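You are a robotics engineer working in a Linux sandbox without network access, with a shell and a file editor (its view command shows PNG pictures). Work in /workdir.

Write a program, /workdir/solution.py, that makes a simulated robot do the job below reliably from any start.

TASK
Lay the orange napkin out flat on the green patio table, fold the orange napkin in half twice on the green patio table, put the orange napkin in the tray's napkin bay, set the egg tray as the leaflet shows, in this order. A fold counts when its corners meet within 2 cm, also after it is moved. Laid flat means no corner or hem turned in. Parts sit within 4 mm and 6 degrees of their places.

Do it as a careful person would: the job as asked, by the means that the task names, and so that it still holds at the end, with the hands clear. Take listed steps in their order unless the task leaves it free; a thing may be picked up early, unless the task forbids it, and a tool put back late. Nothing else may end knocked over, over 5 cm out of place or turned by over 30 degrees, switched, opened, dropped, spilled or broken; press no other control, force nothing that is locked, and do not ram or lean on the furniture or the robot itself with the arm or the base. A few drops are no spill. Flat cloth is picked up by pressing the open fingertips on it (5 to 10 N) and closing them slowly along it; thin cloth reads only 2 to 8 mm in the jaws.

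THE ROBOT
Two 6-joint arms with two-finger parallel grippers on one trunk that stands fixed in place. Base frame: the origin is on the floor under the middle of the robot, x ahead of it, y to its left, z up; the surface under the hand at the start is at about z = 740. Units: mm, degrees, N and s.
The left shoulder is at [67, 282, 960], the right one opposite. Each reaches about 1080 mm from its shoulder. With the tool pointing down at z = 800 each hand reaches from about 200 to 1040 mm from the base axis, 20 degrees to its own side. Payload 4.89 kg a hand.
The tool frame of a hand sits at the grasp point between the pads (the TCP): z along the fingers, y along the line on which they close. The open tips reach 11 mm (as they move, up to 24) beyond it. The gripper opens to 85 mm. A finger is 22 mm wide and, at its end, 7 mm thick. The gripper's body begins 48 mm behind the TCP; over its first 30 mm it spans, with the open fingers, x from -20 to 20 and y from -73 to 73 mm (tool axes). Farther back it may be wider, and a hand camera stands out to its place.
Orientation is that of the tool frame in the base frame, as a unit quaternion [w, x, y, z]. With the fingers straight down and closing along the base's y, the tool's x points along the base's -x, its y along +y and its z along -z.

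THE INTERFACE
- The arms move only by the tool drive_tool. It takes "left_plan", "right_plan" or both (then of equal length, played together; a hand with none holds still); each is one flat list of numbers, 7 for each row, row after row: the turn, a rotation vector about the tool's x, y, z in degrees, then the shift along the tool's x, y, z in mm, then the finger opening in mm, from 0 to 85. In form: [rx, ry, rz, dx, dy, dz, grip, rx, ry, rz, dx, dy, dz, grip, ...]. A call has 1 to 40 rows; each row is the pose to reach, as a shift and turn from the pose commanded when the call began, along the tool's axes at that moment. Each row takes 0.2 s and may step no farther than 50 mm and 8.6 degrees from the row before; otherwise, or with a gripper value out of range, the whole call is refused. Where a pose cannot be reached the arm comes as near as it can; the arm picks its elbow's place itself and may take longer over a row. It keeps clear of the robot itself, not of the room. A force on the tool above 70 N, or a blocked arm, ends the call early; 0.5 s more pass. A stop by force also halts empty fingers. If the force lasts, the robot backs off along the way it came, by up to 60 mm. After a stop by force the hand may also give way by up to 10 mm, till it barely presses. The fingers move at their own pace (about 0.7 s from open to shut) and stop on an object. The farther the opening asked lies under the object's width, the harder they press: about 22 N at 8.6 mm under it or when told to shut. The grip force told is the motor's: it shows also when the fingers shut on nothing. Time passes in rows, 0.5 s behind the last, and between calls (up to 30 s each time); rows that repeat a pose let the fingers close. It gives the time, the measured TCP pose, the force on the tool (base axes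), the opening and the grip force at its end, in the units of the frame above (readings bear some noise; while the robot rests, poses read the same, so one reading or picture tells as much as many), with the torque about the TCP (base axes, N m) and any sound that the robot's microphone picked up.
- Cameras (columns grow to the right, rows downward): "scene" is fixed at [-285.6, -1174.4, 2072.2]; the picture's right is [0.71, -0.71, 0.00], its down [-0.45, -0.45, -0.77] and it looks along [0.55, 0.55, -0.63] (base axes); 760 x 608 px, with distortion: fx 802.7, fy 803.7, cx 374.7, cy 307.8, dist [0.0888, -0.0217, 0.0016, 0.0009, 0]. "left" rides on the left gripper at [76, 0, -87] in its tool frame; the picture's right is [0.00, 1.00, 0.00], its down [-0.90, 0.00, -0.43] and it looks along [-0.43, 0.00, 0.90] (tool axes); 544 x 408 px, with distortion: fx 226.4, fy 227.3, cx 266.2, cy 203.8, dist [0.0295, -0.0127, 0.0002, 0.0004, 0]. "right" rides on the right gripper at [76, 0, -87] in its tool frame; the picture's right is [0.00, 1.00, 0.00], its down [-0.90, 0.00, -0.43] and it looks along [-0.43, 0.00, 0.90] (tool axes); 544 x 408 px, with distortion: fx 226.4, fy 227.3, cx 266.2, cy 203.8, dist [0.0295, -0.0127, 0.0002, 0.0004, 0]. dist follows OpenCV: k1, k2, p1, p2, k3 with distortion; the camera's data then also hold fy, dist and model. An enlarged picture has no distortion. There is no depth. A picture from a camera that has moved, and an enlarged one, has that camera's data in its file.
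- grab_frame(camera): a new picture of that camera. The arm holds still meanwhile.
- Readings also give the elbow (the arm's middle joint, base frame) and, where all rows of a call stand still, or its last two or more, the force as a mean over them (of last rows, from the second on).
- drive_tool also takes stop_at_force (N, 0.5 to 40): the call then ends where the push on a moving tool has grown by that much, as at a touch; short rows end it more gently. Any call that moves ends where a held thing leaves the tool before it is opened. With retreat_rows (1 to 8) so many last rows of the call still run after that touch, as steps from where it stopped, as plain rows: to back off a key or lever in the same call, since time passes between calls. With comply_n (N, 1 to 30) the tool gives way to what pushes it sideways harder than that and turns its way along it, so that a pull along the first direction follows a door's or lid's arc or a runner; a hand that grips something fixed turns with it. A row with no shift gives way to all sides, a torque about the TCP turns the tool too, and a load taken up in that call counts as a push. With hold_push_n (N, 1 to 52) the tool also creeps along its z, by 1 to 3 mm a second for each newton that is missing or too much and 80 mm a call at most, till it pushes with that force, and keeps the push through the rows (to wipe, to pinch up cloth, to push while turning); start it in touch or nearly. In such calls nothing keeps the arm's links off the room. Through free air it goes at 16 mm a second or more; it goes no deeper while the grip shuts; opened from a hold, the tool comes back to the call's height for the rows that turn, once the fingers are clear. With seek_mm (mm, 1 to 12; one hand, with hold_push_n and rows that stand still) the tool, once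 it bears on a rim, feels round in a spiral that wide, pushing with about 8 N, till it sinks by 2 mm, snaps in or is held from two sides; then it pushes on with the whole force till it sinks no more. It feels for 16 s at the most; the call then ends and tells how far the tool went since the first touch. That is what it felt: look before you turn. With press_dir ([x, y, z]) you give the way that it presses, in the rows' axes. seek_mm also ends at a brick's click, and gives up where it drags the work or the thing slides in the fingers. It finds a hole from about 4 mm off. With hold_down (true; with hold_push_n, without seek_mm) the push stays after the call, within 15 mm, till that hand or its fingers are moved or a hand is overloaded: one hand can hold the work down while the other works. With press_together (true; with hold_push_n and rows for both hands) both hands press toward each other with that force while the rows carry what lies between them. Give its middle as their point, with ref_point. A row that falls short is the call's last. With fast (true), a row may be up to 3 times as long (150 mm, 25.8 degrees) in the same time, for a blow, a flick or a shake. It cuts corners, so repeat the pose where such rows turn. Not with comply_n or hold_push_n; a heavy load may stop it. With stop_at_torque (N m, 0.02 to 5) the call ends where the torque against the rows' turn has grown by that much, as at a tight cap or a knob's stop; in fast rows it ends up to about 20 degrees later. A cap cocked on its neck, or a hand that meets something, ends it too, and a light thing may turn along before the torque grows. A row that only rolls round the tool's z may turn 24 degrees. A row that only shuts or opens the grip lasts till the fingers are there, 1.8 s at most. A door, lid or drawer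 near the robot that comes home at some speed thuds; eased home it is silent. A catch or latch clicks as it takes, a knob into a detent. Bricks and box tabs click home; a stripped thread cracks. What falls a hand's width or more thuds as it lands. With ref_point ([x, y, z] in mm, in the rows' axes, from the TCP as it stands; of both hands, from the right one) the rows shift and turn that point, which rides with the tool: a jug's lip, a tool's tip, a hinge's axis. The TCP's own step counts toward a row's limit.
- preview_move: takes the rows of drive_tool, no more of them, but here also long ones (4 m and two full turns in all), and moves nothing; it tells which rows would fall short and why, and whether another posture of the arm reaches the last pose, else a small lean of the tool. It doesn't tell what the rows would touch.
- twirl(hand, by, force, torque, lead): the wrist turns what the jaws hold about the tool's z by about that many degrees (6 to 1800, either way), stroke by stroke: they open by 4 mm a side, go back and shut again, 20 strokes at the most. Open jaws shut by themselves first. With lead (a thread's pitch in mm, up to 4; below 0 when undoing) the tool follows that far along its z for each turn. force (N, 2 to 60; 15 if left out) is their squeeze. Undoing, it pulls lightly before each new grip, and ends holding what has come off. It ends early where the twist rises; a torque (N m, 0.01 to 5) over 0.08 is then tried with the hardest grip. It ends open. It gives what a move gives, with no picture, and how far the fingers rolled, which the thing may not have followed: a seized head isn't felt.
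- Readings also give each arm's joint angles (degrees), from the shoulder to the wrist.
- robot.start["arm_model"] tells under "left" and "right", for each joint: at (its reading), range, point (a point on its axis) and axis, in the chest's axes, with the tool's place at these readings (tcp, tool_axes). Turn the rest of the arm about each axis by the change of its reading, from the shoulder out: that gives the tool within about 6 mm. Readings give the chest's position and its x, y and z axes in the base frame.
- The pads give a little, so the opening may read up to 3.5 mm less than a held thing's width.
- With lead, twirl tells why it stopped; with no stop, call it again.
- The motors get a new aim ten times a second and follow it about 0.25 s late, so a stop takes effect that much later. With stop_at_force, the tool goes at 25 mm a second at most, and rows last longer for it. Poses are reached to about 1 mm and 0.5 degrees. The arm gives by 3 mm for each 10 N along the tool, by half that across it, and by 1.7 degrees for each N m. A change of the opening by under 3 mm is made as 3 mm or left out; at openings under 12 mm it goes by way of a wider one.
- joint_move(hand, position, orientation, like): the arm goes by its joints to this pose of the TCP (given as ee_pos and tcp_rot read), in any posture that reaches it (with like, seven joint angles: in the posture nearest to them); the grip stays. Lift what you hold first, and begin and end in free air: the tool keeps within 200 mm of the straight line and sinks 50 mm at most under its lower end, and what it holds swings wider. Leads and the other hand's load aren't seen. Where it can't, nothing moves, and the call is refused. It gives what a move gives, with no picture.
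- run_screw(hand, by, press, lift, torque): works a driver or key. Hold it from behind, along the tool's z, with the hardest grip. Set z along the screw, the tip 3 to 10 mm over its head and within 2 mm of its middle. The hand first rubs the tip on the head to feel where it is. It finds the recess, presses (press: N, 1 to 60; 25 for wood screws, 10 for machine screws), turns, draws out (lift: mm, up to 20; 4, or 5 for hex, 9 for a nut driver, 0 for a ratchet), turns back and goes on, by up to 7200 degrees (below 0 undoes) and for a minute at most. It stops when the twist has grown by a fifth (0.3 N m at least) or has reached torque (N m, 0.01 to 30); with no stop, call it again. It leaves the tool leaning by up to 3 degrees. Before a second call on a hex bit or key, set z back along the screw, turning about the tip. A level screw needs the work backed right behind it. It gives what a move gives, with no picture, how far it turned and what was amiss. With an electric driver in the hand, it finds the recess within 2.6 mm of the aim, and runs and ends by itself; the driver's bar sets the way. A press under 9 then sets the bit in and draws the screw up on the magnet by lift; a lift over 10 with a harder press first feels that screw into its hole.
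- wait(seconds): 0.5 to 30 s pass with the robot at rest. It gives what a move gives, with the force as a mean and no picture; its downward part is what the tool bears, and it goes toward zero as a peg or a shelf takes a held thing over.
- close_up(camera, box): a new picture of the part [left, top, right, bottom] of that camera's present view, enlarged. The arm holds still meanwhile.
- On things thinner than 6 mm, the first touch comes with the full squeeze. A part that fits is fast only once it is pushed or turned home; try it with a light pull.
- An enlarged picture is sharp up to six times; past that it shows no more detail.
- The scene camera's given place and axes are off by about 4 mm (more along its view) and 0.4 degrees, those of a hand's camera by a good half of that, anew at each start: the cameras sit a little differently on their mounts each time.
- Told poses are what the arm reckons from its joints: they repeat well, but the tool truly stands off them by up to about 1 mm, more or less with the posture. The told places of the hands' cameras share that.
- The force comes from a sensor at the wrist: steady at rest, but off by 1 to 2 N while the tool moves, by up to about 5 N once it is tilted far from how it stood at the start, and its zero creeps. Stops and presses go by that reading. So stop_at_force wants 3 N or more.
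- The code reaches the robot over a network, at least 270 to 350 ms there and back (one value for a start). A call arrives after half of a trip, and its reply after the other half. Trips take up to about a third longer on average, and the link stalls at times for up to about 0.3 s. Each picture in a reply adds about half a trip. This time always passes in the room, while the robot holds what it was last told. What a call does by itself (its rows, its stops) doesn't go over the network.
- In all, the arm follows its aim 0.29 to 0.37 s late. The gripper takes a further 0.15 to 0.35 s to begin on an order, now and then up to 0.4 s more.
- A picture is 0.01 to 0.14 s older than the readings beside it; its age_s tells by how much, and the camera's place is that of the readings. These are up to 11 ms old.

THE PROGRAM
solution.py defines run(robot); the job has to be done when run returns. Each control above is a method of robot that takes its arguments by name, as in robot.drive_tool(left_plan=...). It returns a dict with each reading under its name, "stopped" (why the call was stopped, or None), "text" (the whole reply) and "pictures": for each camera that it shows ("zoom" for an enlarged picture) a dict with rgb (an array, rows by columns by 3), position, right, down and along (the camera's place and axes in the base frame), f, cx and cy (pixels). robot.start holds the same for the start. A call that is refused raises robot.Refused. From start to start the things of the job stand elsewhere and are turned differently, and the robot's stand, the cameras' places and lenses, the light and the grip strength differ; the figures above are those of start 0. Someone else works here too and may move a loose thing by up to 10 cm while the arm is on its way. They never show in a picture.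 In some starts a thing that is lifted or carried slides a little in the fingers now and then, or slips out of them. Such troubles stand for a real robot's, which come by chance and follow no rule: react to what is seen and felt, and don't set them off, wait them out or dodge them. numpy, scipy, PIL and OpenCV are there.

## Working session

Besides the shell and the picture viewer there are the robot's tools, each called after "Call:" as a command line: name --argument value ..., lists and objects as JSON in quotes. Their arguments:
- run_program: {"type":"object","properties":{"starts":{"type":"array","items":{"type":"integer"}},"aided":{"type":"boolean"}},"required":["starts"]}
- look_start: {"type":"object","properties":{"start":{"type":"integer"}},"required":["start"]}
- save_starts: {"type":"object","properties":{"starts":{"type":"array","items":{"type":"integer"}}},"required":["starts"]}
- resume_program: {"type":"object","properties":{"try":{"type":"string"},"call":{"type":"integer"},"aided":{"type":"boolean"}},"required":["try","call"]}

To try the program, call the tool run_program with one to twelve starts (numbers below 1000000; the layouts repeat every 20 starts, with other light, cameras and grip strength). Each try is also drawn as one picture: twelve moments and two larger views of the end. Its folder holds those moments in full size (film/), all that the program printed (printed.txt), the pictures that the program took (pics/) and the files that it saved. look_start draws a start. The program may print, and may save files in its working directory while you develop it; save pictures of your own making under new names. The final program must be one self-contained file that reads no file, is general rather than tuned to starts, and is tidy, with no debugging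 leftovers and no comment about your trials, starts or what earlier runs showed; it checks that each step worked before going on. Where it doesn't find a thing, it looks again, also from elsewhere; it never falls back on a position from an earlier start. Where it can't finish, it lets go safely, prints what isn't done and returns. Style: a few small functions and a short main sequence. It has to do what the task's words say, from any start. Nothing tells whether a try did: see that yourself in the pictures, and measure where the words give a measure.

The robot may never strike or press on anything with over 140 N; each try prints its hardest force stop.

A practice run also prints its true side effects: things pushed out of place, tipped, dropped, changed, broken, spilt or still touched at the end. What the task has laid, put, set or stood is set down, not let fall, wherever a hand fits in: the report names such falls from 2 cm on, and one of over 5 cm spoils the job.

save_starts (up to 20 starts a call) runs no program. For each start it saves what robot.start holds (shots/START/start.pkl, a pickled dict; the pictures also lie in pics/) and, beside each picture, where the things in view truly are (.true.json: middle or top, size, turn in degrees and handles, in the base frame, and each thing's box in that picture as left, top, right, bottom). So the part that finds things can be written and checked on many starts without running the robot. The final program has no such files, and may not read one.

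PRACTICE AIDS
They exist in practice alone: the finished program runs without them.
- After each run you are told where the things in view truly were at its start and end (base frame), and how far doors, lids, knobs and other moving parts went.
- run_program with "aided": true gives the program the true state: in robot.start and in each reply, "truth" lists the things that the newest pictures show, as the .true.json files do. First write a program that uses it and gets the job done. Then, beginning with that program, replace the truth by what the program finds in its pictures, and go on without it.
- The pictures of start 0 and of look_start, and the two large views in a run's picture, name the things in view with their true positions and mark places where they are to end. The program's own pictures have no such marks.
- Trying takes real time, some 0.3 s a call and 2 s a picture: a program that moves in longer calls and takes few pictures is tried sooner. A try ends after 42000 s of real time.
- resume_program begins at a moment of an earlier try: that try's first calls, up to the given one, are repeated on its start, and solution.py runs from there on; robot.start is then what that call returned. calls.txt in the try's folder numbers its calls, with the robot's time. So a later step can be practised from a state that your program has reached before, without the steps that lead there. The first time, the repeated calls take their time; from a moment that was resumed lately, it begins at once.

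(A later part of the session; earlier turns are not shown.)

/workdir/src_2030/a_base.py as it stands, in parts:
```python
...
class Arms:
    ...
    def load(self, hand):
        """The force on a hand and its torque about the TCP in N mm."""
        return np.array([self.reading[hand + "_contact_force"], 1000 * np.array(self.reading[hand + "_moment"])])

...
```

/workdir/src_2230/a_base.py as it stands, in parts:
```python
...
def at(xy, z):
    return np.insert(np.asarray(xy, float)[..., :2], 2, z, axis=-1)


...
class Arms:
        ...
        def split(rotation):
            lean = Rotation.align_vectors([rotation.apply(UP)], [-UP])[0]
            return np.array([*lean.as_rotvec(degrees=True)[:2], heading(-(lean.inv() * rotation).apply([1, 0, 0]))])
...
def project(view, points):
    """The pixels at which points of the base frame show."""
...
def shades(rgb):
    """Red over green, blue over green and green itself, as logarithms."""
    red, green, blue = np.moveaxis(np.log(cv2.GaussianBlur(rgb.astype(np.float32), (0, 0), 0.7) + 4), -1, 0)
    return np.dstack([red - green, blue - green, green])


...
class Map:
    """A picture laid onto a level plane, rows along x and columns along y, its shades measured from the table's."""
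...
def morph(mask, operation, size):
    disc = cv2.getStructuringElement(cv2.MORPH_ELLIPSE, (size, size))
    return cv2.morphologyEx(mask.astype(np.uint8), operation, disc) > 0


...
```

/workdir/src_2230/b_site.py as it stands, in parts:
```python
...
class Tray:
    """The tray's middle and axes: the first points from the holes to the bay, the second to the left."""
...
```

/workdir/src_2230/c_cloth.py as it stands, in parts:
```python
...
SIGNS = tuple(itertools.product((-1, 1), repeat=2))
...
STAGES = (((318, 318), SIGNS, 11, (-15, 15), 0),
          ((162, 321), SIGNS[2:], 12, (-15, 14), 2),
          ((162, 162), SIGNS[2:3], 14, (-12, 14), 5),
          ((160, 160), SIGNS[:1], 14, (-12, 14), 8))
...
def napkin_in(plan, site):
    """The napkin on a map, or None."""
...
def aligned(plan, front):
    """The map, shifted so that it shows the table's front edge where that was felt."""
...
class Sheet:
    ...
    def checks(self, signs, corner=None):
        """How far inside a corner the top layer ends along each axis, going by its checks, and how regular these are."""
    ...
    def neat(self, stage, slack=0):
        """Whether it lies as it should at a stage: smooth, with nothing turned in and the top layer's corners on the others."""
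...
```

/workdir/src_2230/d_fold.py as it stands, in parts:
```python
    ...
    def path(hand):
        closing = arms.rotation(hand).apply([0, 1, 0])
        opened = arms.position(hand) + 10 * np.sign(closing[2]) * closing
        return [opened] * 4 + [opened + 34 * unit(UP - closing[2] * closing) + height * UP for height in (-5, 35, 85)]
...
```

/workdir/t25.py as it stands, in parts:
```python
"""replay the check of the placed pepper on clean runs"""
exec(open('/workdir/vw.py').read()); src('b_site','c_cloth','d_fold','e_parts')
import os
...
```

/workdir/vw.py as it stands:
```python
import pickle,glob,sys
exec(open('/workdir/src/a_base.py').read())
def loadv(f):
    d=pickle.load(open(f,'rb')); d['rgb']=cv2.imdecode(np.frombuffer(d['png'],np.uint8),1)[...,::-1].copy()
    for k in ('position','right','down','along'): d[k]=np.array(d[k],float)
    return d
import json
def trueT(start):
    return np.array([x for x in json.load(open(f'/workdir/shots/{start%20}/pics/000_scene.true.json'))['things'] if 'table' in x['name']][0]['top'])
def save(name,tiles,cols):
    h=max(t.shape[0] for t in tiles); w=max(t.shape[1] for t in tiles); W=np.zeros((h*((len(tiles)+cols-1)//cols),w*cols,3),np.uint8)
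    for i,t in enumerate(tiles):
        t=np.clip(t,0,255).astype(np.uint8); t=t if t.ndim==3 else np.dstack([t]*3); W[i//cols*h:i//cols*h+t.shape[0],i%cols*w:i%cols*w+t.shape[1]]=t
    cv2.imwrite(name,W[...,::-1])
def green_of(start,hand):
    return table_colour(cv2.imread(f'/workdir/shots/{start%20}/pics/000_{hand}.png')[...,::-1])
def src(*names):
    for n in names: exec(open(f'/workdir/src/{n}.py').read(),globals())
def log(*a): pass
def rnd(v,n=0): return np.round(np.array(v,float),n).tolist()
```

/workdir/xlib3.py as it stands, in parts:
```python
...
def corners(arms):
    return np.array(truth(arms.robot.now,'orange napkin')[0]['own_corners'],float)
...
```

```bash
cd /workdir && ./un.py runs/047_* && ./un.py -m runs/047_start13{2,3,6,7} runs/047_start14{2,1} >/dev/null
```

```text
132 .. 119:F-2 129:F0 136:F-3 e 158:H-1 ee. 222:F10 231:F-3 e 250:H-2 e 270:Q99 304:F23 312:F25 323:F24 331:F24 340:F24 348:F25 381:F10 390:F9 405:F8 419:F7 428:F6 438:F-2 e 458:H-1 ee 487:Q14 .e 557:F17 565:F16 . 612:F0 620:F1 630:F-2 e 649:H0 e 667:Q-5 e 685:B-5  | close views 41 
133 .. 110:F8 119:F7 126:F-3 e 147:H-5 e 168:Q99 203:F12 212:F0 223:F-4 e 243:H-4 e 263:Q-2 e 281:B4 .......... 505:F99 513:F8 523:F9 538:F-1 546:F-5 ee 573:H-4 e 592:Q99 .......... 773:F7 781:F9 792:F3 806:F-3 814:F-2 e 833:H-1 e 851:Q-1 e 869:B-1  | close views 40 
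134 ...... 213:F3 222:F-5 e 243:H-2 e 263:Q-2 e 281:B-6  | close views 43 
135 .. 126:F10 136:F7 . 154:F9 163:F7 170:F6 ... 213:F0 221:F-2 e 242:H-5 e 262:Q-3 e 281:B-6  | close views 55 
136 . 111:F7 120:F2 127:F-1 e 148:H-4 e 169:Q-6 e 188:B99 223:F8 232:F-2 e 251:H-5 e 271:Q-3 e 289:B1 ... 370:F8 378:F4 389:F-1 e 407:H-6 e 426:Q-4 e 444:B-5  | close views 43 
137 . 127:F10 137:F4 144:F1 160:F2 169:F1 176:F-2 e 196:H-1 e 216:Q6 .. 279:F7 287:F9 298:F4 313:F9 322:F10 332:F-3 e 352:H-5 ee 379:Q0 e 397:B4 .. 473:F9 481:F10 488:F2 502:F0 511:F-2 e 529:H-2 e 548:Q-1 e 566:B-3  | close views 43 
138 . 104:F6 114:F-4 e 135:H-6 e 157:Q-3 e 176:B-6  | close views 27 Not done: set the egg tray (the cup could not be picked up)
139 .. 136:F4 148:F1 164:F2 173:F1 180:F-3 e 200:H-1 e 220:Q6 254:F4 263:F3 273:F2 289:F10 297:F-5 e 316:H-4 ee 344:Q-6 e 362:B-6  | close views 43 
140 . 137:F3 146:F5 158:F7 169:F5 185:F0 194:F-4 e 214:H-6 e 234:Q-3 e 253:B-6  | close views 48 
141 .... 178:F8 187:F1 198:F-5 e 218:H-6 e 238:Q-5 e 257:B99 290:F99 299:F13 314:F8 329:F16 337:F15 344:F-4 e 363:H-4 e 382:Q-5 e 400:B99 433:F10 441:F-2 447:F-3 eeee 494:H-5 e 513:Q-3 e 531:B0  | close views 47 
142 ... 178:F9 187:F8 194:F7 209:F5 218:F5 225:F-4 e 245:H-3 e 264:Q-6 e 283:B-3  | close views 47 Not done: set the egg tray (the pepper is not to be seen)
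143 .. 160:F99 169:F1 176:F-2 e 196:H-5 e 217:Q-1 e 236:B99 .e 315:F19 323:F19 330:F-2 e 349:H-5 e 368:Q-6 e 386:B-6  | close views 46 
```

View /workdir/v/a.png

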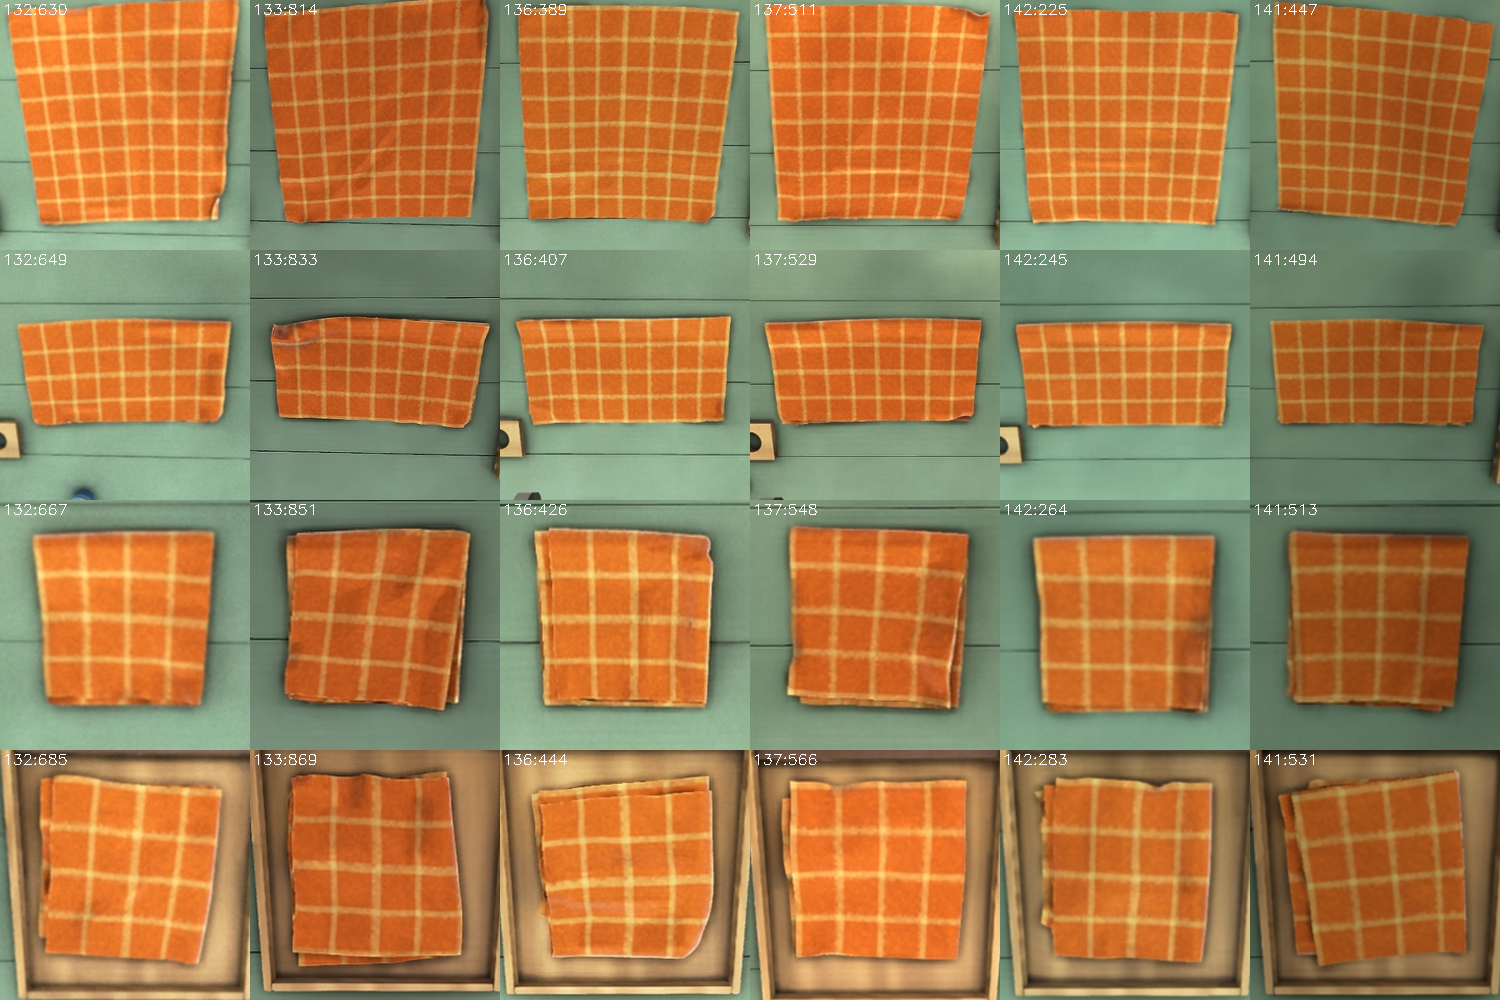

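```bash
cd /workdir && ls runs/047_start132 | head; cat dec4.py; ./dec4.py runs/043_* | cut -c1-220; ./un.py runs/044_*; cat e18.py
```

```text
calls.txt
film
film.png
pics
printed.txt
solution.py
#!/usr/bin/env python
"""dec4.py [-a] RUNDIRS: the neat checks beside the true corner gaps"""
import sys,re,json,numpy as np,itertools
flat='-a' in sys.argv
for d in [a for a in sys.argv[1:] if a!='-a']:
    L=open(d+'/log.txt').read().split('\n'); print('==',d.split('/')[-1],*[l.strip() for l in L if l.startswith(('   front','UNFIN'))],L[-2].split()[0],*re.findall(r'r=\d+',L[-2]))
    c=None; extra=[]
    for l in L:
        m=re.search(r'\[\[-?\d+, -?\d+, \d+\].*?\]\]',l)
        if l.startswith('#'):
            n=l.split()[0]
            if m: c=np.array(json.loads(m.group(0)))
            if 'STOP' in l and 'touch' not in l.split('STOP')[1]: extra.append(f"{n}{l.split()[1]}:{l.split('STOP')[1][1:60]}")
            if l.split()[1]=='take_overhang' and re.search(r' w[0-9]\.',l): extra.append('w'+','.join(re.findall(r' w([\d.]+)',l)))
        if l.startswith('   fold'): extra.append('b'+l.split()[-1])
        if l.startswith('   sheet'): sh=re.sub(r'area|gap|turn.*|,','',l[9:])
        if l.startswith('   neat'):
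            k=int(l.split()[1]); D=np.linalg.norm(c[:,None]-c[None],axis=2)
            if k==0:
                if not flat: last=n; continue
                t='z'+str(c[:,2]-740)
            elif k==1:
                p=min((((0,1),(2,3)),((0,3),(1,2)),((0,2),(1,3))),key=lambda p:max(D[a] for a in p)); p=sorted(p,key=lambda a:c[a[0],1])
                t=f"flat{last} "+' '.join(f"{D[a]:.0f}{np.abs(c[a[0]]-c[a[1]])}" for a in p)
            else: t=f"**{D.max():.0f}{np.ptp(c,axis=0)}"
            print(' ',n,k,t,'|',sh,re.sub(r',| sc.*','',l[10:]),*extra); extra=[]
    if extra: print('   ',*extra)
== 043_start101 front 373.25 370.5 #203 r=1818
  #167 1 flat#149 2[1 2 0] 6[2 5 3] | [161 322]  0.505  7 blunt [2 3 4 4]  dent 4 short [[4 -3] [4 5]] b15 b17 w1.4,1.4
  #185 2 **10[4 4 8] | [162 163]  0.255  5 blunt [4 3 2 2]  dent 3 short [[1 -3]] b21 b20 w2.2,2.2
  #202 3 **18[14 11  3] | [161 155]  0.237  12 blunt [7 4 4 4]  dent 4 short [[-4 -1]] w3.2
== 043_start102 front 321.4099932297594 320.3 UNFINISHED dev time limit #534 r=4505
  #172 1 flat#154 21[18 10  3] 3[3 0 0] | [163 322]  0.502  11 blunt [3 2 11 4]  dent 9 short [[1 8] [3 0]] b16 b17 w1.8,1.8
  #190 2 **23[ 6 21  7] | [160 164]  0.254  6 blunt [5 4 6 4]  dent 3 short [[1 18]] b10 b9 w2.1,2.1
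  #422 1 flat#404 9[5 3 7] 14[11  8  3] | [160 325]  0.496  10 blunt [3 3 5 6]  dent 5 short [[7 4] [6 -3]] #237lay_across:stopped in row 12 (right hand): the held thing left the too b16 b17 w1.8,1.8
  #440 2 **19[10 16  6] | [164 166]  0.263  13 blunt [4 4 9 9]  dent 3 short [[15 -9]] b16 b13 w2.1,2.1
== 043_start105 front 424.25 419.7 #444 r=3470
  #153 1 flat#127 12[9 2 7] 9[0 1 9] | [160 324]  0.505  10 blunt [3 2 3 8]  dent 4 short [[5 5] [4 -1]] b12 b20 b12 b19 w1.8,1.8
  #171 2 **13[ 9 11 11] | [162 161]  0.256  5 blunt [4 3 3 4]  dent 3 short [[9 10]] b11 b11 w2.1,2.1
  #188 3 **16[ 9 14 13] | [152 159]  0.216  12 blunt [1 2 10 5]  dent 16 short [[1 1]] w3.1
  #313 1 flat#272 309[ 13 309  10] 304[  3 304   7] | [317 315]  0.968  13 blunt [5 6 6 3]  dent 10 short [[3 -2] [-6 0]] b13 b19 w0.0,1.8 b9 b18 b10 b19 b10 b20
  #408 1 flat#390 11[ 1  4 10] 12[11  3  2] | [162 324]  0.504  9 blunt [2 4 2 7]  dent 5 short [[-1 -2] [4 2]] b14 b17 w1.8,1.8
  #426 2 **14[ 7  9 13] | [159 164]  0.254  7 blunt [4 3 5 5]  dent 4 short [[3 5]] b19 b17 w2.1,2.1
  #443 3 **15[12  7 10] | [154 158]  0.221  19 blunt [3 11 3 4]  dent 6 short [[-3 2]] w3.8
== 043_start106 front 524.0 519.7 #159 r=1457
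  #123 1 flat#105 8[8 2 0] 9[4 8 2] | [161 324]  0.504  5 blunt [2 2 2 2]  dent 6 short [[4 1] [6 6]] b14 b17 w1.6,1.6
  #141 2 **13[13  9  2] | [163 165]  0.261  6 blunt [4 4 4 1]  dent 2 short [[-1 5]] b17 b17 w2.0,2.0
  #158 3 **11[ 9 10  2] | [162 162]  0.248  10 blunt [8 7 3 4]  dent 7 short [[3 1]] w3.2
== 043_start107 front 419.0 419.6 #375 r=3025
  #178 1 flat#160 3[2 2 1] 16[10  8  9] | [161 325]  0.505  7 blunt [2 3 2 6]  dent 5 short [[0 -1] [5 5]] #46carry:stopped in row 6 (right hand): the held thing left the tool #108lay_across:stopped in row 13 (left hand)
  #196 2 **13[ 8 10  3] | [161 163]  0.252  9 blunt [3 1 7 5]  dent 5 short [[4 8]] b19 b15 w2.0,2.0
  #213 3 **20[14 13  5] | [165 152]  0.228  12 blunt [9 8 10 1]  dent 10 short [[7 1]] w3.2
  #339 1 flat#312 21[14  7 14] 2[0 1 2] | [161 322]  0.502  7 blunt [3 2 1 5]  dent 2 short [[-1 1] [3 1]] b18 b15 w1.6,0.0 b18 b14 w1.6,3.2
  #357 2 **25[ 9 24  4] | [158 164]  0.252  5 blunt [5 2 3 3]  dent 3 short [[3 -5]] b17 b12 w2.0,2.0
  #374 3 **27[25 10  6] | [161 159]  0.234  14 blunt [8 3 8 3]  dent 7 short [[-4 3]] w3.2
== 043_start110 front 473.91343389389885 470.6 #172 r=1496
  #136 1 flat#118 5[4 2 2] 9[9 2 2] | [161 321]  0.497  7 blunt [3 3 1 3]  dent 5 short [[3 3] [9 -1]] b16 b15 w1.6,1.6
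  #154 2 **13[ 4 12  0] | [162 163]  0.253  10 blunt [2 2 6 4]  dent 3 short [[9 5]] b14 b12 w2.3,2.1
  #171 3 **10[8 5 4] | [159 163]  0.24  13 blunt [7 4 11 4]  dent 12 short [[-3 9]] w2.8
== 043_start111 front 318.5 320.2 UNFINISHED dev time limit #599 r=4521
  #102 1 flat#84 10[10  0  1] 10[6 8 0] | [163 326]  0.512  9 blunt [2 3 5 3]  dent 4 short [[4 -1] [5 5]] b14 b18 w1.6,1.6
  #120 2 **11[ 6 10  8] | [163 163]  0.252  15 blunt [4 10 4 4]  dent 3 short [[5 6]] b18 b17 w2.3,2.0
  #137 3 **10[6 6 7] | [158 167]  0.234  21 blunt [6 9 4 17]  dent 6 short [[3 3]] w3.2
  #235 1 flat#195 303[302   7  19] 307[307   0   3] | [313 317]  0.952  12 blunt [2 6 7 6]  dent 10 short [[-1 -3] [0 1]] b13 b20 b13 b21 b12 b21 b12 b21
  #318 1 flat#291 9[3 7 5] 7[6 1 4] | [161 326]  0.511  6 blunt [4 3 3 5]  dent 4 short [[-1 0] [5 4]] b16 b16 w0.0,1.6 b17 b15 w1.6,1.6
  #336 2 **13[10 11  9] | [161 163]  0.256  7 blunt [4 2 6 4]  dent 3 short [[3 7]] b19 b18 w2.0,2.9
  #353 3 **12[9 9 9] | [161 159]  0.222  23 blunt [7 17 10 3]  dent 11 short [[5 6]] w3.2
  #452 1 flat#434 10[9 3 2] 10[10  1  2] | [162 327]  0.514  7 blunt [2 2 4 5]  dent 4 short [[3 4] [4 -1]] b17 b16 w2.0,1.6
  #470 2 **17[10 11 13] | [163 162]  0.255  21 blunt [3 17 1 3]  dent 3 short [[10 5]] b14 b12 w2.0,2.3
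  #569 1 flat#551 6[2 6 0] 6[6 1 2] | [161 325]  0.505  7 blunt [3 2 3 5]  dent 4 short [[-1 -2] [6 3]] b14 b19 w1.6,1.6
  #587 2 **14[ 7 11  7] | [161 164]  0.259  6 blunt [4 3 6 3]  dent 3 short [[4 10]] b20 b17 w2.0,2.0
    w4.8
== 043_start112 front 470.5 469.7 #152 r=1476
  #116 1 flat#98 2[1 2 1] 8[3 7 0] | [161 323]  0.502  9 blunt [4 3 3 4]  dent 4 short [[0 3] [3 1]] #53lay_tail:stopped in row 4 (left hand): the held thing left the tool  b15 b16 w1.7,1.7
  #134 2 **11[9 8 1] | [164 163]  0.26  7 blunt [3 2 7 4]  dent 3 short [[6 9]] b13 b12 w2.1,2.1
  #151 3 **8[7 3 2] | [163 158]  0.24  9 blunt [7 4 8 2]  dent 12 short [[8 6]] w4.8
== 043_start113 front 372.0 370.0 #145 r=1558
  #109 1 flat#91 7[5 5 1] 9[8 4 1] | [160 320]  0.5  6 blunt [2 2 5 3]  dent 6 short [[3 0] [4 4]] b16 b16 w1.5,1.5
  #127 2 **10[6 7 7] | [159 164]  0.255  5 blunt [4 4 3 2]  dent 2 short [[4 -2]] b19 b16 w2.1,2.1
  #144 3 **18[14 10  9] | [158 156]  0.237  11 blunt [10 4 3 3]  dent 6 short [[-5 7]] w3.9
== 043_start116 front 369.4677610864977 370.6 #259 r=2311
  #131 1 flat#113 3[1 3 1] 8[6 5 2] | [164 324]  0.505  10 blunt [2 2 3 6]  dent 5 short [[0 -2] [5 4]] b15 b15 w1.4,1.4
  #149 2 **11[8 8 4] | [160 164]  0.259  6 blunt [2 3 6 3]  dent 3 short [[0 9]] b17 b15 w2.2,2.2
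  #166 3 **14[13  8  2] | [168 152]  0.23  14 blunt [9 7 7 3]  dent 12 short [[11 -1]] w3.6
  #223 1 flat#205 11[4 9 5] 6[4 3 4] | [163 323]  0.506  8 blunt [3 3 7 4]  dent 5 short [[-1 7] [0 -1]] b14 b19 w1.4,1.4
  #241 2 **11[ 2 10  4] | [161 165]  0.258  7 blunt [3 2 5 6]  dent 3 short [[4 9]] b11 b11 w2.2,2.2
  #258 3 **14[ 8 11  8] | [163 160]  0.246  13 blunt [9 3 10 2]  dent 8 short [[8 7]] w3.2
== 043_start118 front 317.4999694824219 320.6 #151 r=1460
  #115 1 flat#97 6[4 4 1] 10[3 9 1] | [161 324]  0.502  8 blunt [3 4 3 3]  dent 4 short [[4 2] [1 0]] #38carry:stopped in row 5 (right hand): the held thing left the tool b18 b16 w1.6,1.6
  #133 2 **16[15  6  4] | [162 166]  0.26  12 blunt [1 3 6 6]  dent 3 short [[9 1]] b14 b14 w2.1,2.3
  #150 3 **15[ 6 13  4] | [162 157]  0.235  11 blunt [6 5 7 2]  dent 9 short [[-2 8]] w3.2
== 043_start119 front 374.25 370.0 UNFINISHED dev time limit #656 r=4531
  #157 1 flat#139 15[ 7  2 13] 6[4 4 1] | [158 325]  0.498  8 blunt [3 4 6 4]  dent 3 short [[4 4] [-1 -2]] b17 b15 w1.6,1.6
  #175 2 **21[13 15 10] | [169 165]  0.26  12 blunt [4 3 12 7]  dent 3 short [[15 2]] b16 b14 w1.9,1.9
  #504 1 flat#460 284[283  26  13] 288[287  19  15] | [294 322]  0.887  23 blunt [6 5 10 3]  dent 6 short [[-6 -9] [-4 -1]] b15 b19 w1.6,0.0 b24 b19 b20 b17 w9.2,0.0 w7.3 w1.9 b26 b19
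    #591lay_tail:stopped in row 23 (left hand): the held thing left the tool
120 ... 147:F3 156:F-3 e 177:H-6 e 197:Q-6 e 216:B-6  | close views 55 
121 ..... 197:F99 205:F10 221:F10 237:F6 245:F5 252:F-4 e 271:H-5 e 291:Q-6 e 309:B99 . 362:F15 370:F14 385:F-3 e 404:H-4 e 423:Q-3 e 441:B-6  | close views 49 
122 ...ee. 192:F5 200:F0 207:F-1 e 227:H-3 e 247:Q-6 e 266:B-4  | close views 47 
123 . 123:F24 133:F26 .. 172:F9 181:F4 192:F9 . 243:F5 251:F1 262:F-1 e 282:H-6 e 301:Q-2 e 320:B-3  | close views 66 
124 .. 129:F1 139:F-3 e 159:H-5 e 180:Q-2 e 199:B-5  | close views 46 
125 ... 137:F8 146:F-1 153:F-3 e 173:H-4 e 194:Q-5 e 213:B0  | close views 41 
126  528:B-2  | close views 45 
127 ... 158:F99 167:F99 183:F99 199:F9 208:F6 219:F0 e 239:H-6 e 259:Q-6 e 277:B-6  | close views 42 
128 .. 131:F0 141:F-4 e 161:H-5 e 182:Q-5 e 201:B-6  | close views 41 
129 . 122:F99 132:F99 139:F8 155:F2 164:F-2 171:F-3 e 192:H-5 ee 222:Q-6 e 241:B-5  | close views 50 
130 . 136:F4 146:F-2 153:F-1 e 173:H-6 e 194:Q-4 e 213:B-6  | close views 43 
131 .. 128:F18 137:F99 154:F15 170:F0 179:F-3 e 200:H3 235:F5 243:F-2 e 263:H-6 e 282:Q-2 e 301:B1  | close views 39 
def run(robot):
    robot=Spy(robot); arms=Arms(robot); site=None
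    try:
        site=Site(arms); calibrate_left(arms,site); clear_lane(arms,site); feel_front(arms,site)
        robot.limit=4500
        stow_napkin(arms,site); robot.limit=1e9; print('napkin done',robot.n)

    except Unfinished as e: log('UNFINISHED',e); print(e)
    robot.limit=1e9; leave(arms,site)
```

```bash
cd /workdir && cat > cr.py <<'EOF'
#!/usr/bin/env python
"""cr.py OUT cols size halfwidth_mm RUN:pic ...: crops round the napkin from a run's own pictures"""
exec(open('/workdir/vw.py').read())
import os
out,cols,S,R=sys.argv[1],int(sys.argv[2]),int(sys.argv[3]),float(sys.argv[4]); T=[]
for a in sys.argv[5:]:
    r,n=a.split(':'); r=r.replace('/','_start'); f=glob.glob(f'/workdir/runs/{r}/pics/{int(n):03d}_*.png')[0]; v=json.load(open(f[:-3]+'json')); im=cv2.imread(f)[...,::-1].copy()
    s=shades(im); m=morph((s[...,0]-s[...,1]>1.05)&(s[...,0]>0.45),cv2.MORPH_OPEN,7); m=morph(m,cv2.MORPH_CLOSE,25)
    c=max(cv2.findContours(m.astype(np.uint8),0,1)[0],key=cv2.contourArea); x,y,w,h=cv2.boundingRect(c); k=int(v['f']*R/(v['position'][2]-745))
    t=cv2.resize(cv2.getRectSubPix(im,(2*k,2*k),(x+w/2,y+h/2)),(S,S),interpolation=cv2.INTER_CUBIC); cv2.putText(t,a,(2,14),0,.5,(255,255,255),1); T.append(t)
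if os.path.exists(out): os.remove(out)
save(out,T,cols)
EOF
chmod +x cr.py; ./cr.py v/a.png 5 300 125 047/136:188 047/136:289 047/141:257 047/141:400 047/143:236 047/133:281 047/137:397 044/121:309 044/131:301 047/132:270 047/132:487 047/133:168 047/133:592 047/137:216 047/139:220
```

```text
(no output)
```

View /workdir/v/a.png

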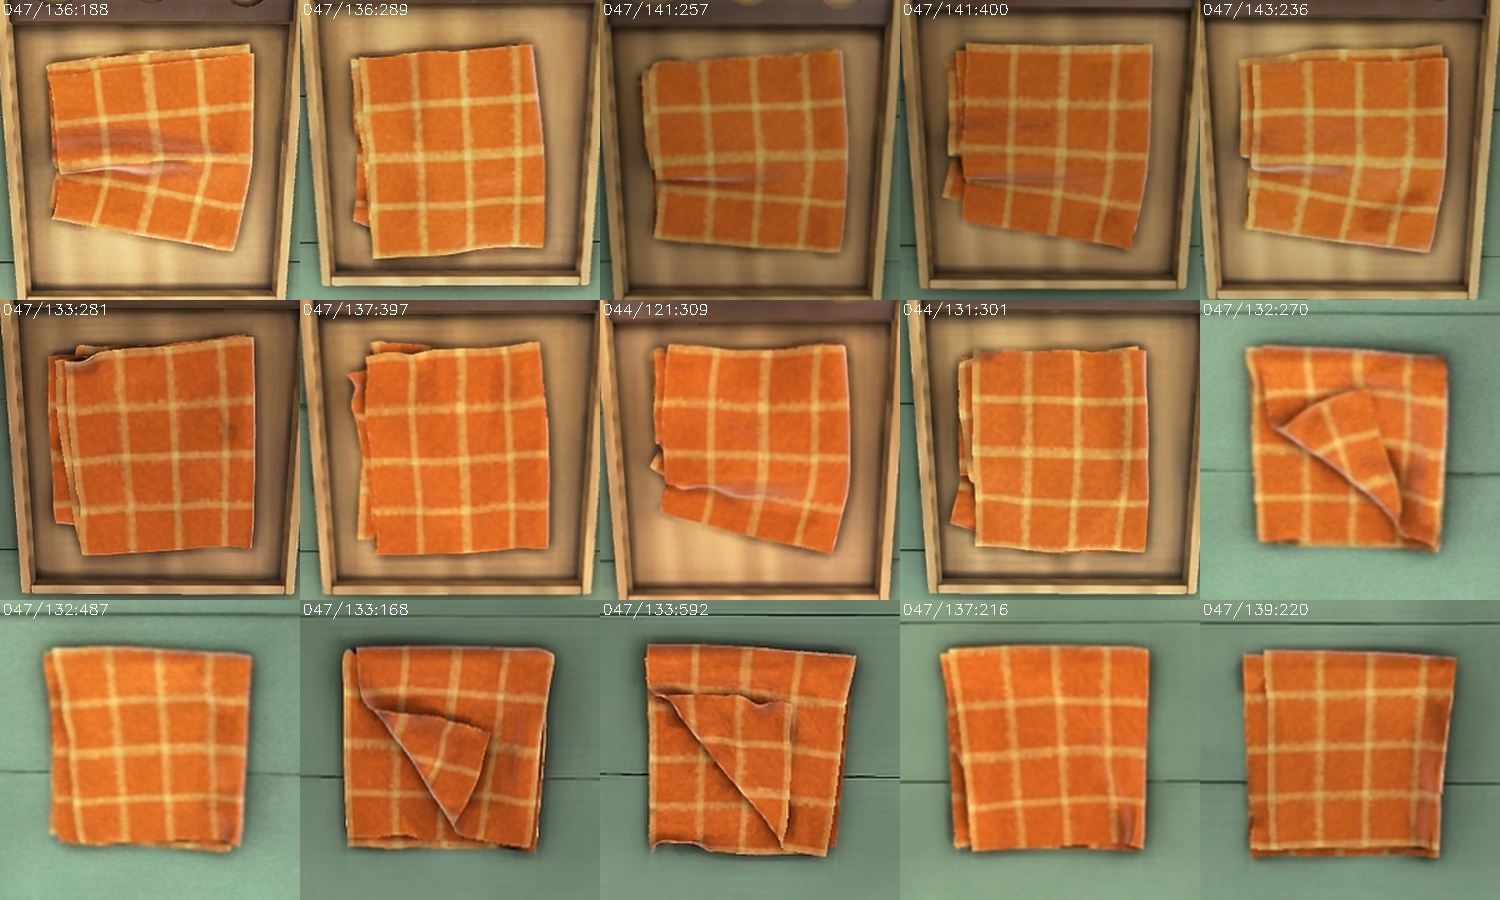

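```bash
cd /workdir
cat > t26.py <<'EOF'
"""corner patches at the neat checks with the true curl"""
exec(open('/workdir/vw.py').read()); src('b_site','c_cloth','d_fold')
import os,re
from multiprocessing import Pool
class S: pass
def one(d):
    st=int(d.split('start')[1]); T=trueT(st); site=S(); site.tray=Tray(T[:2]+np.array([-142,338]),0,(0,0)); site.lane=T[1]+10; site.front=T[0]-360; out=[]; last=None; L=open(d+'/log.txt').read().split('\n')
    for i,l in enumerate(L):
        if l.startswith('#') and 'close_up' in l: last=int(l.split()[0][1:])
        if l.startswith(('   neat 0','   neat 1','   neat 2')):
            k=int(l.split()[1]); v=loadv(f'{d}/v{last:03d}.pkl')
            if v['green'] is None: v['green']=green_of(st,v['cam'])
            nap=[t for t in v['truth'] if 'own_corners' in t]
            if not nap: continue
            low,high=np.array([site.front-60,site.lane-260]),np.array([site.front+450,site.lane+220])
            sh=napkin_in(aligned(Map(v,low-[35,70],high+[70,110]),site.front),site)
            if sh is None or not sh.neat(k,3): continue
            C=np.array(nap[0]['own_corners'],float)
            flat={s:sh.corners[s]-sh.checks(s)[0]*s@sh.axes for s in SIGNS}
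            for s in STAGES[k][1]:
                steps=np.arange(-14,56,0.5); xy=flat[s]-np.stack(np.meshgrid(steps,steps,indexing='ij'),-1)*s@sh.axes
                shift=sh.plan.low-(low-[35,70]); px=project(v,at(xy-shift,742)).astype(np.float32); patch=cv2.remap(v['rgb'],px,None,cv2.INTER_CUBIC)
                near=C[np.argsort(np.linalg.norm(C[:,:2]-flat[s],axis=1))[:2**k]]
                curl=np.c_[((flat[s]-near[:,:2])@sh.axes.T)*s,near[:,2]-741]
                out.append(dict(run=d[5:8],st=st,n=last,k=k,s=s,patch=patch,curl=curl,blunt=sh.blunt[s],ok=sh.neat(k,0),green=v['green'],short=sh.checks(s)[0]))
    return out
if __name__=='__main__':
    R=sum(Pool(4).map(one,[d for d in sys.argv[1:] if os.path.exists(d+'/log.txt')]),[]); pickle.dump(R,open('corners.pkl','wb')); print(len(R))
EOF
python t26.py runs/043_* runs/039_* runs/035_* runs/034_* && python - <<'EOF'
exec(open('/workdir/vw.py').read())
R=pickle.load(open('/workdir/corners.pkl','rb'))
F=[r for r in R if r['k']==0]; print(len(F),sum(r['ok'] for r in F))
import collections
g=collections.defaultdict(list)
for r in F: g[r['run'],r['st'],r['n']].append(r)
for rs in g.values():
    # remove the map's common offset
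    off=np.median([r['curl'][0,:2]*r['s'] for r in rs],axis=0)
    for r in rs: r['c']=np.r_[r['curl'][0,:2]-off*r['s'],r['curl'][0,2]]
a=np.array([r['c'] for r in F if r['ok']]); print(np.median(a,0)); m=np.median(a,0)
for r in F: r['e']=np.linalg.norm(r['c']-m)
e=np.array([r['e'] for r in F if r['ok']]); print(np.percentile(e,[50,75,90,95,99]))
G=sorted([r for r in F if r['ok']],key=lambda r:-r['e']); T=[]
for r in G[:44]+G[44::len(G)//11][:11]:
    t=r['patch'].copy(); cv2.putText(t,'%d %d %d b%d'%(*(r['c']-m),r['blunt']),(2,136),0,.42,(0,0,0),1); cv2.putText(t,f"{r['run']}/{r['st']}:{r['n']} {'NF'[r['s'][0]>0]}",(2,10),0,.38,(0,0,0),1); T.append(t)
save('/workdir/v/a.png',T,11)
EOF
```

```text
876
552 472
[3.76485713 2.98934817 4.        ]
[ 5.147252    6.74769406  9.8830686  11.92010558 17.73100642]
```

View /workdir/v/a.png

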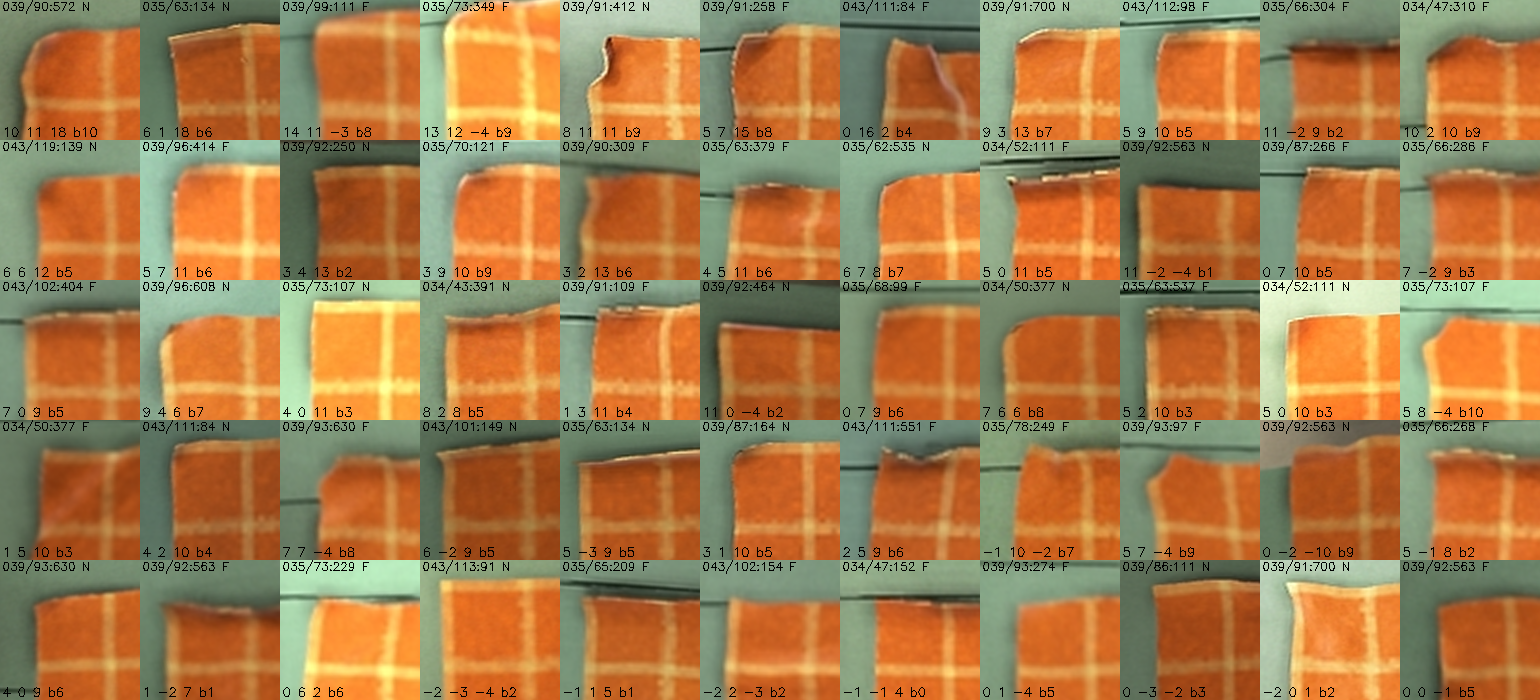

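```bash
cd /workdir && python - <<'EOF'
exec(open('/workdir/vw.py').read())
import collections
R=pickle.load(open('/workdir/corners.pkl','rb'))
g=collections.defaultdict(list)
for r in R:
    if r['run'] in('039','043'): g[r['run'],r['st'],r['n']].append(r)
keys=sorted(g); prev=None
for k in keys:
    rs=g[k]; st=rs[0]['k']
    if st==0:
        off=np.median([r['curl'][0,:2]*r['s'] for r in rs],axis=0)
        prev=(k,' '.join('%d,%d,%d'%(*(r['curl'][0,:2]-off*r['s']-3),r['curl'][0,2]) for r in rs))
    elif prev and prev[0][:2]==k[:2] and k[2]-prev[0][2]<90:
        if st==1: print(); print(*prev[0],'|',prev[1],'| H',*['%.0f'%np.linalg.norm(r['curl'][0]-r['curl'][1]) for r in rs],end=' ')
        else:
            c=rs[0]['curl']; print('| Q %.0f'%np.linalg.norm(c[:,None]-c[None],axis=2).max(),end='')
EOF
```

```text
039 80 120 | 3,-1,4 0,-1,0 0,0,10 0,6,0 | H 16 13 | Q 16
039 82 681 | 6,0,11 0,0,0 4,1,11 0,1,3 | H 4 18 
039 85 127 | 2,0,7 0,-1,6 0,-1,9 3,6,0 | H 10 11 
039 85 252 | -1,0,1 1,0,4 -1,3,0 1,2,8 | H 8 25 
039 85 343 | 0,-3,0 0,3,6 0,1,3 4,-3,5 | H 19 17 | Q 23
039 86 111 | 0,-3,2 -1,-4,0 0,-2,9 -1,3,1 | H 4 11 | Q 18
039 87 266 | -2,-1,0 -2,-1,0 1,7,14 -2,4,0 | H 7 23 | Q 15
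039 90 148 | 1,-2,0 0,-2,0 0,2,6 0,-2,9 | H 25 14 
039 90 572 | 4,0,0 11,11,22 5,0,13 4,0,11 | H 18 16 
039 91 109 | 2,0,0 3,0,6 3,4,0 2,3,15 | H 24 5 | Q 40
039 91 258 | 5,-2,0 1,-2,0 1,1,2 5,7,19 | H 26 8 
039 91 412 | -1,0,1 9,11,15 -1,1,2 2,0,8 | H 25 19 
039 91 700 | 10,3,17 -1,0,5 0,0,0 -1,6,4 | H 2 19 
039 92 116 | 5,-2,0 0,-2,2 0,-1,9 1,0,11 | H 14 2 | Q 30
039 92 464 | 11,0,0 1,-1,0 1,-1,12 1,2,8 | H 22 15 
039 92 563 | 12,-2,0 1,-2,-6 2,-2,11 1,0,3 | H 14 19 | Q 28
039 93 274 | 0,1,6 0,4,11 0,1,0 0,1,6 | H 13 7 
039 93 390 | 0,0,0 2,0,9 0,0,0 3,7,0 | H 17 16 
039 93 497 | -1,0,6 -1,0,6 -1,0,4 2,4,0 | H 4 14 
039 93 630 | -1,4,0 5,0,13 -1,0,1 8,7,0 | H 19 13 
039 95 108 | 0,-1,0 0,-5,1 3,-4,12 0,-1,2 | H 3 11 | Q 16
039 95 200 | -3,-1,0 -2,-4,1 0,-4,1 -5,2,0 | H 8 14 | Q 18
039 95 339 | -2,3,6 1,-1,8 0,-1,1 -2,0,0 | H 32 10 | Q 33
039 96 114 | 3,3,11 0,-2,0 1,-2,9 0,3,0 | H 5 16 
039 96 297 | 1,3,0 0,2,0 0,2,0 15,6,19 | H 19 26 
039 96 414 | 5,0,7 0,7,0 6,7,15 0,0,0 | H 7 13 
039 96 723 | 0,2,2 -1,2,0 -1,5,0 1,2,0 | H 9 20 | Q 28
039 99 292 | 2,3,0 3,0,0 2,-1,12 2,-1,10 | H 6 5 
039 99 486 | -1,0,4 -1,-1,1 -1,-1,0 0,3,6 | H 9 8 
039 99 746 | -2,-1,0 2,-1,12 -1,1,0 -2,4,0 | H 5 4 
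043 101 149 | 0,-1,2 6,-2,13 2,-2,10 0,4,0 | H 2 6 | Q 10
043 102 154 | 1,-3,0 -2,0,0 -2,2,1 2,-3,10 | H 21 3 
043 102 404 | 0,1,5 -2,0,4 8,0,13 -2,5,0 | H 9 14 | Q 19
043 105 127 | 4,-1,0 2,-1,0 2,-1,11 2,3,0 | H 12 9 | Q 13
043 105 390 | 0,3,0 3,-1,10 0,-1,7 0,1,0 | H 11 12 | Q 14
043 106 105 | 0,-1,3 -1,-3,0 3,-3,9 -1,5,4 | H 8 9 | Q 13
043 107 160 | 0,-2,4 -1,-3,0 5,-3,11 -1,6,8 | H 3 16 | Q 13
043 107 312 | 0,-2,1 3,0,0 1,0,6 0,-2,11 | H 21 2 | Q 25
043 110 118 | 0,-3,0 0,-3,0 2,-2,8 0,2,11 | H 5 9 | Q 13
043 111 84 | 5,2,14 0,-3,3 1,-3,11 0,16,6 | H 10 10 | Q 11
043 111 291 | 2,-1,1 1,-1,0 1,5,5 1,0,4 | H 9 7 | Q 13
043 111 434 | 0,0,4 0,0,8 0,3,0 4,1,0 | H 10 10 | Q 17
043 111 551 | 2,-2,5 3,-2,6 2,5,13 3,0,9 | H 6 6 | Q 14
043 112 98 | 1,-1,0 0,-2,0 0,-2,8 6,9,14 | H 2 8 | Q 11
043 113 91 | 0,0,3 -1,-3,0 1,-3,3 -1,3,0 | H 7 9 | Q 10
043 116 113 | 0,0,0 -1,-2,0 5,-2,11 -1,4,1 | H 3 8 | Q 11
043 116 205 | 1,5,0 0,0,0 1,0,8 0,2,2 | H 11 6 | Q 11
043 118 97 | 1,4,7 0,-2,0 3,-2,8 0,7,8 | H 6 10 | Q 16
043 119 139 | 0,-1,0 6,6,16 4,0,0 0,-1,10 | H 15 6 | Q 21
```

```bash
cd /workdir && for s in 133:12[0-9] 133:1[4-6][0-9] 133:5[4-9][0-9] 132:2[3-7][0-9]; do ls runs/047_start${s%%:*}/pics/${s##*:}_zoom.png | xargs -n1 basename | tr '\n' ' '; echo; done; ./cr.py v/a.png 3 480 190 047/133:126 047/133:147 047/133:156 047/133:546 047/133:573 047/133:581 047/132:231 047/132:250 047/132:258
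```

```text
126_zoom.png 
147_zoom.png 156_zoom.png 168_zoom.png 
546_zoom.png 554_zoom.png 563_zoom.png 573_zoom.png 581_zoom.png 592_zoom.png 
231_zoom.png 239_zoom.png 250_zoom.png 259_zoom.png 270_zoom.png Traceback (most recent call last):
  File "/workdir/./cr.py", line 7, in <module>
    r,n=a.split(':'); r=r.replace('/','_start'); f=glob.glob(f'/workdir/runs/{r}/pics/{int(n):03d}_*.png')[0]; v=json.load(open(f[:-3]+'json')); im=cv2.imread(f)[...,::-1].copy()
                                                   ~~~~~~~~~~~~~~~~~~~~~~~~~~~~~~~~~~~~~~~~~~~~~~~~~~~~~~~^^^
IndexError: list index out of range
```

View /workdir/v/a.png

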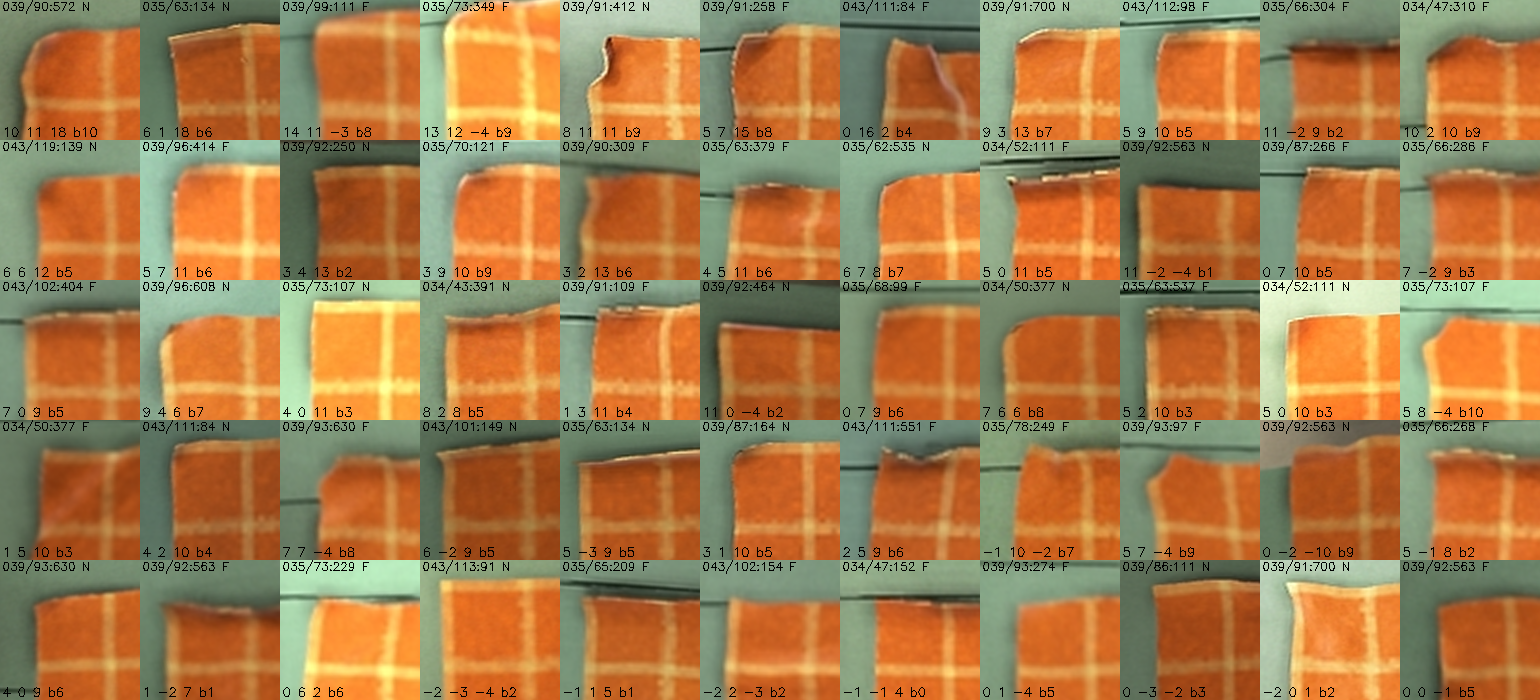

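```bash
cd /workdir && ./cr.py v/a.png 3 420 190 047/133:126 047/133:147 047/133:156 047/133:546 047/133:573 047/133:581 047/132:231 047/132:250 047/132:259
```

```text
(no output)
```

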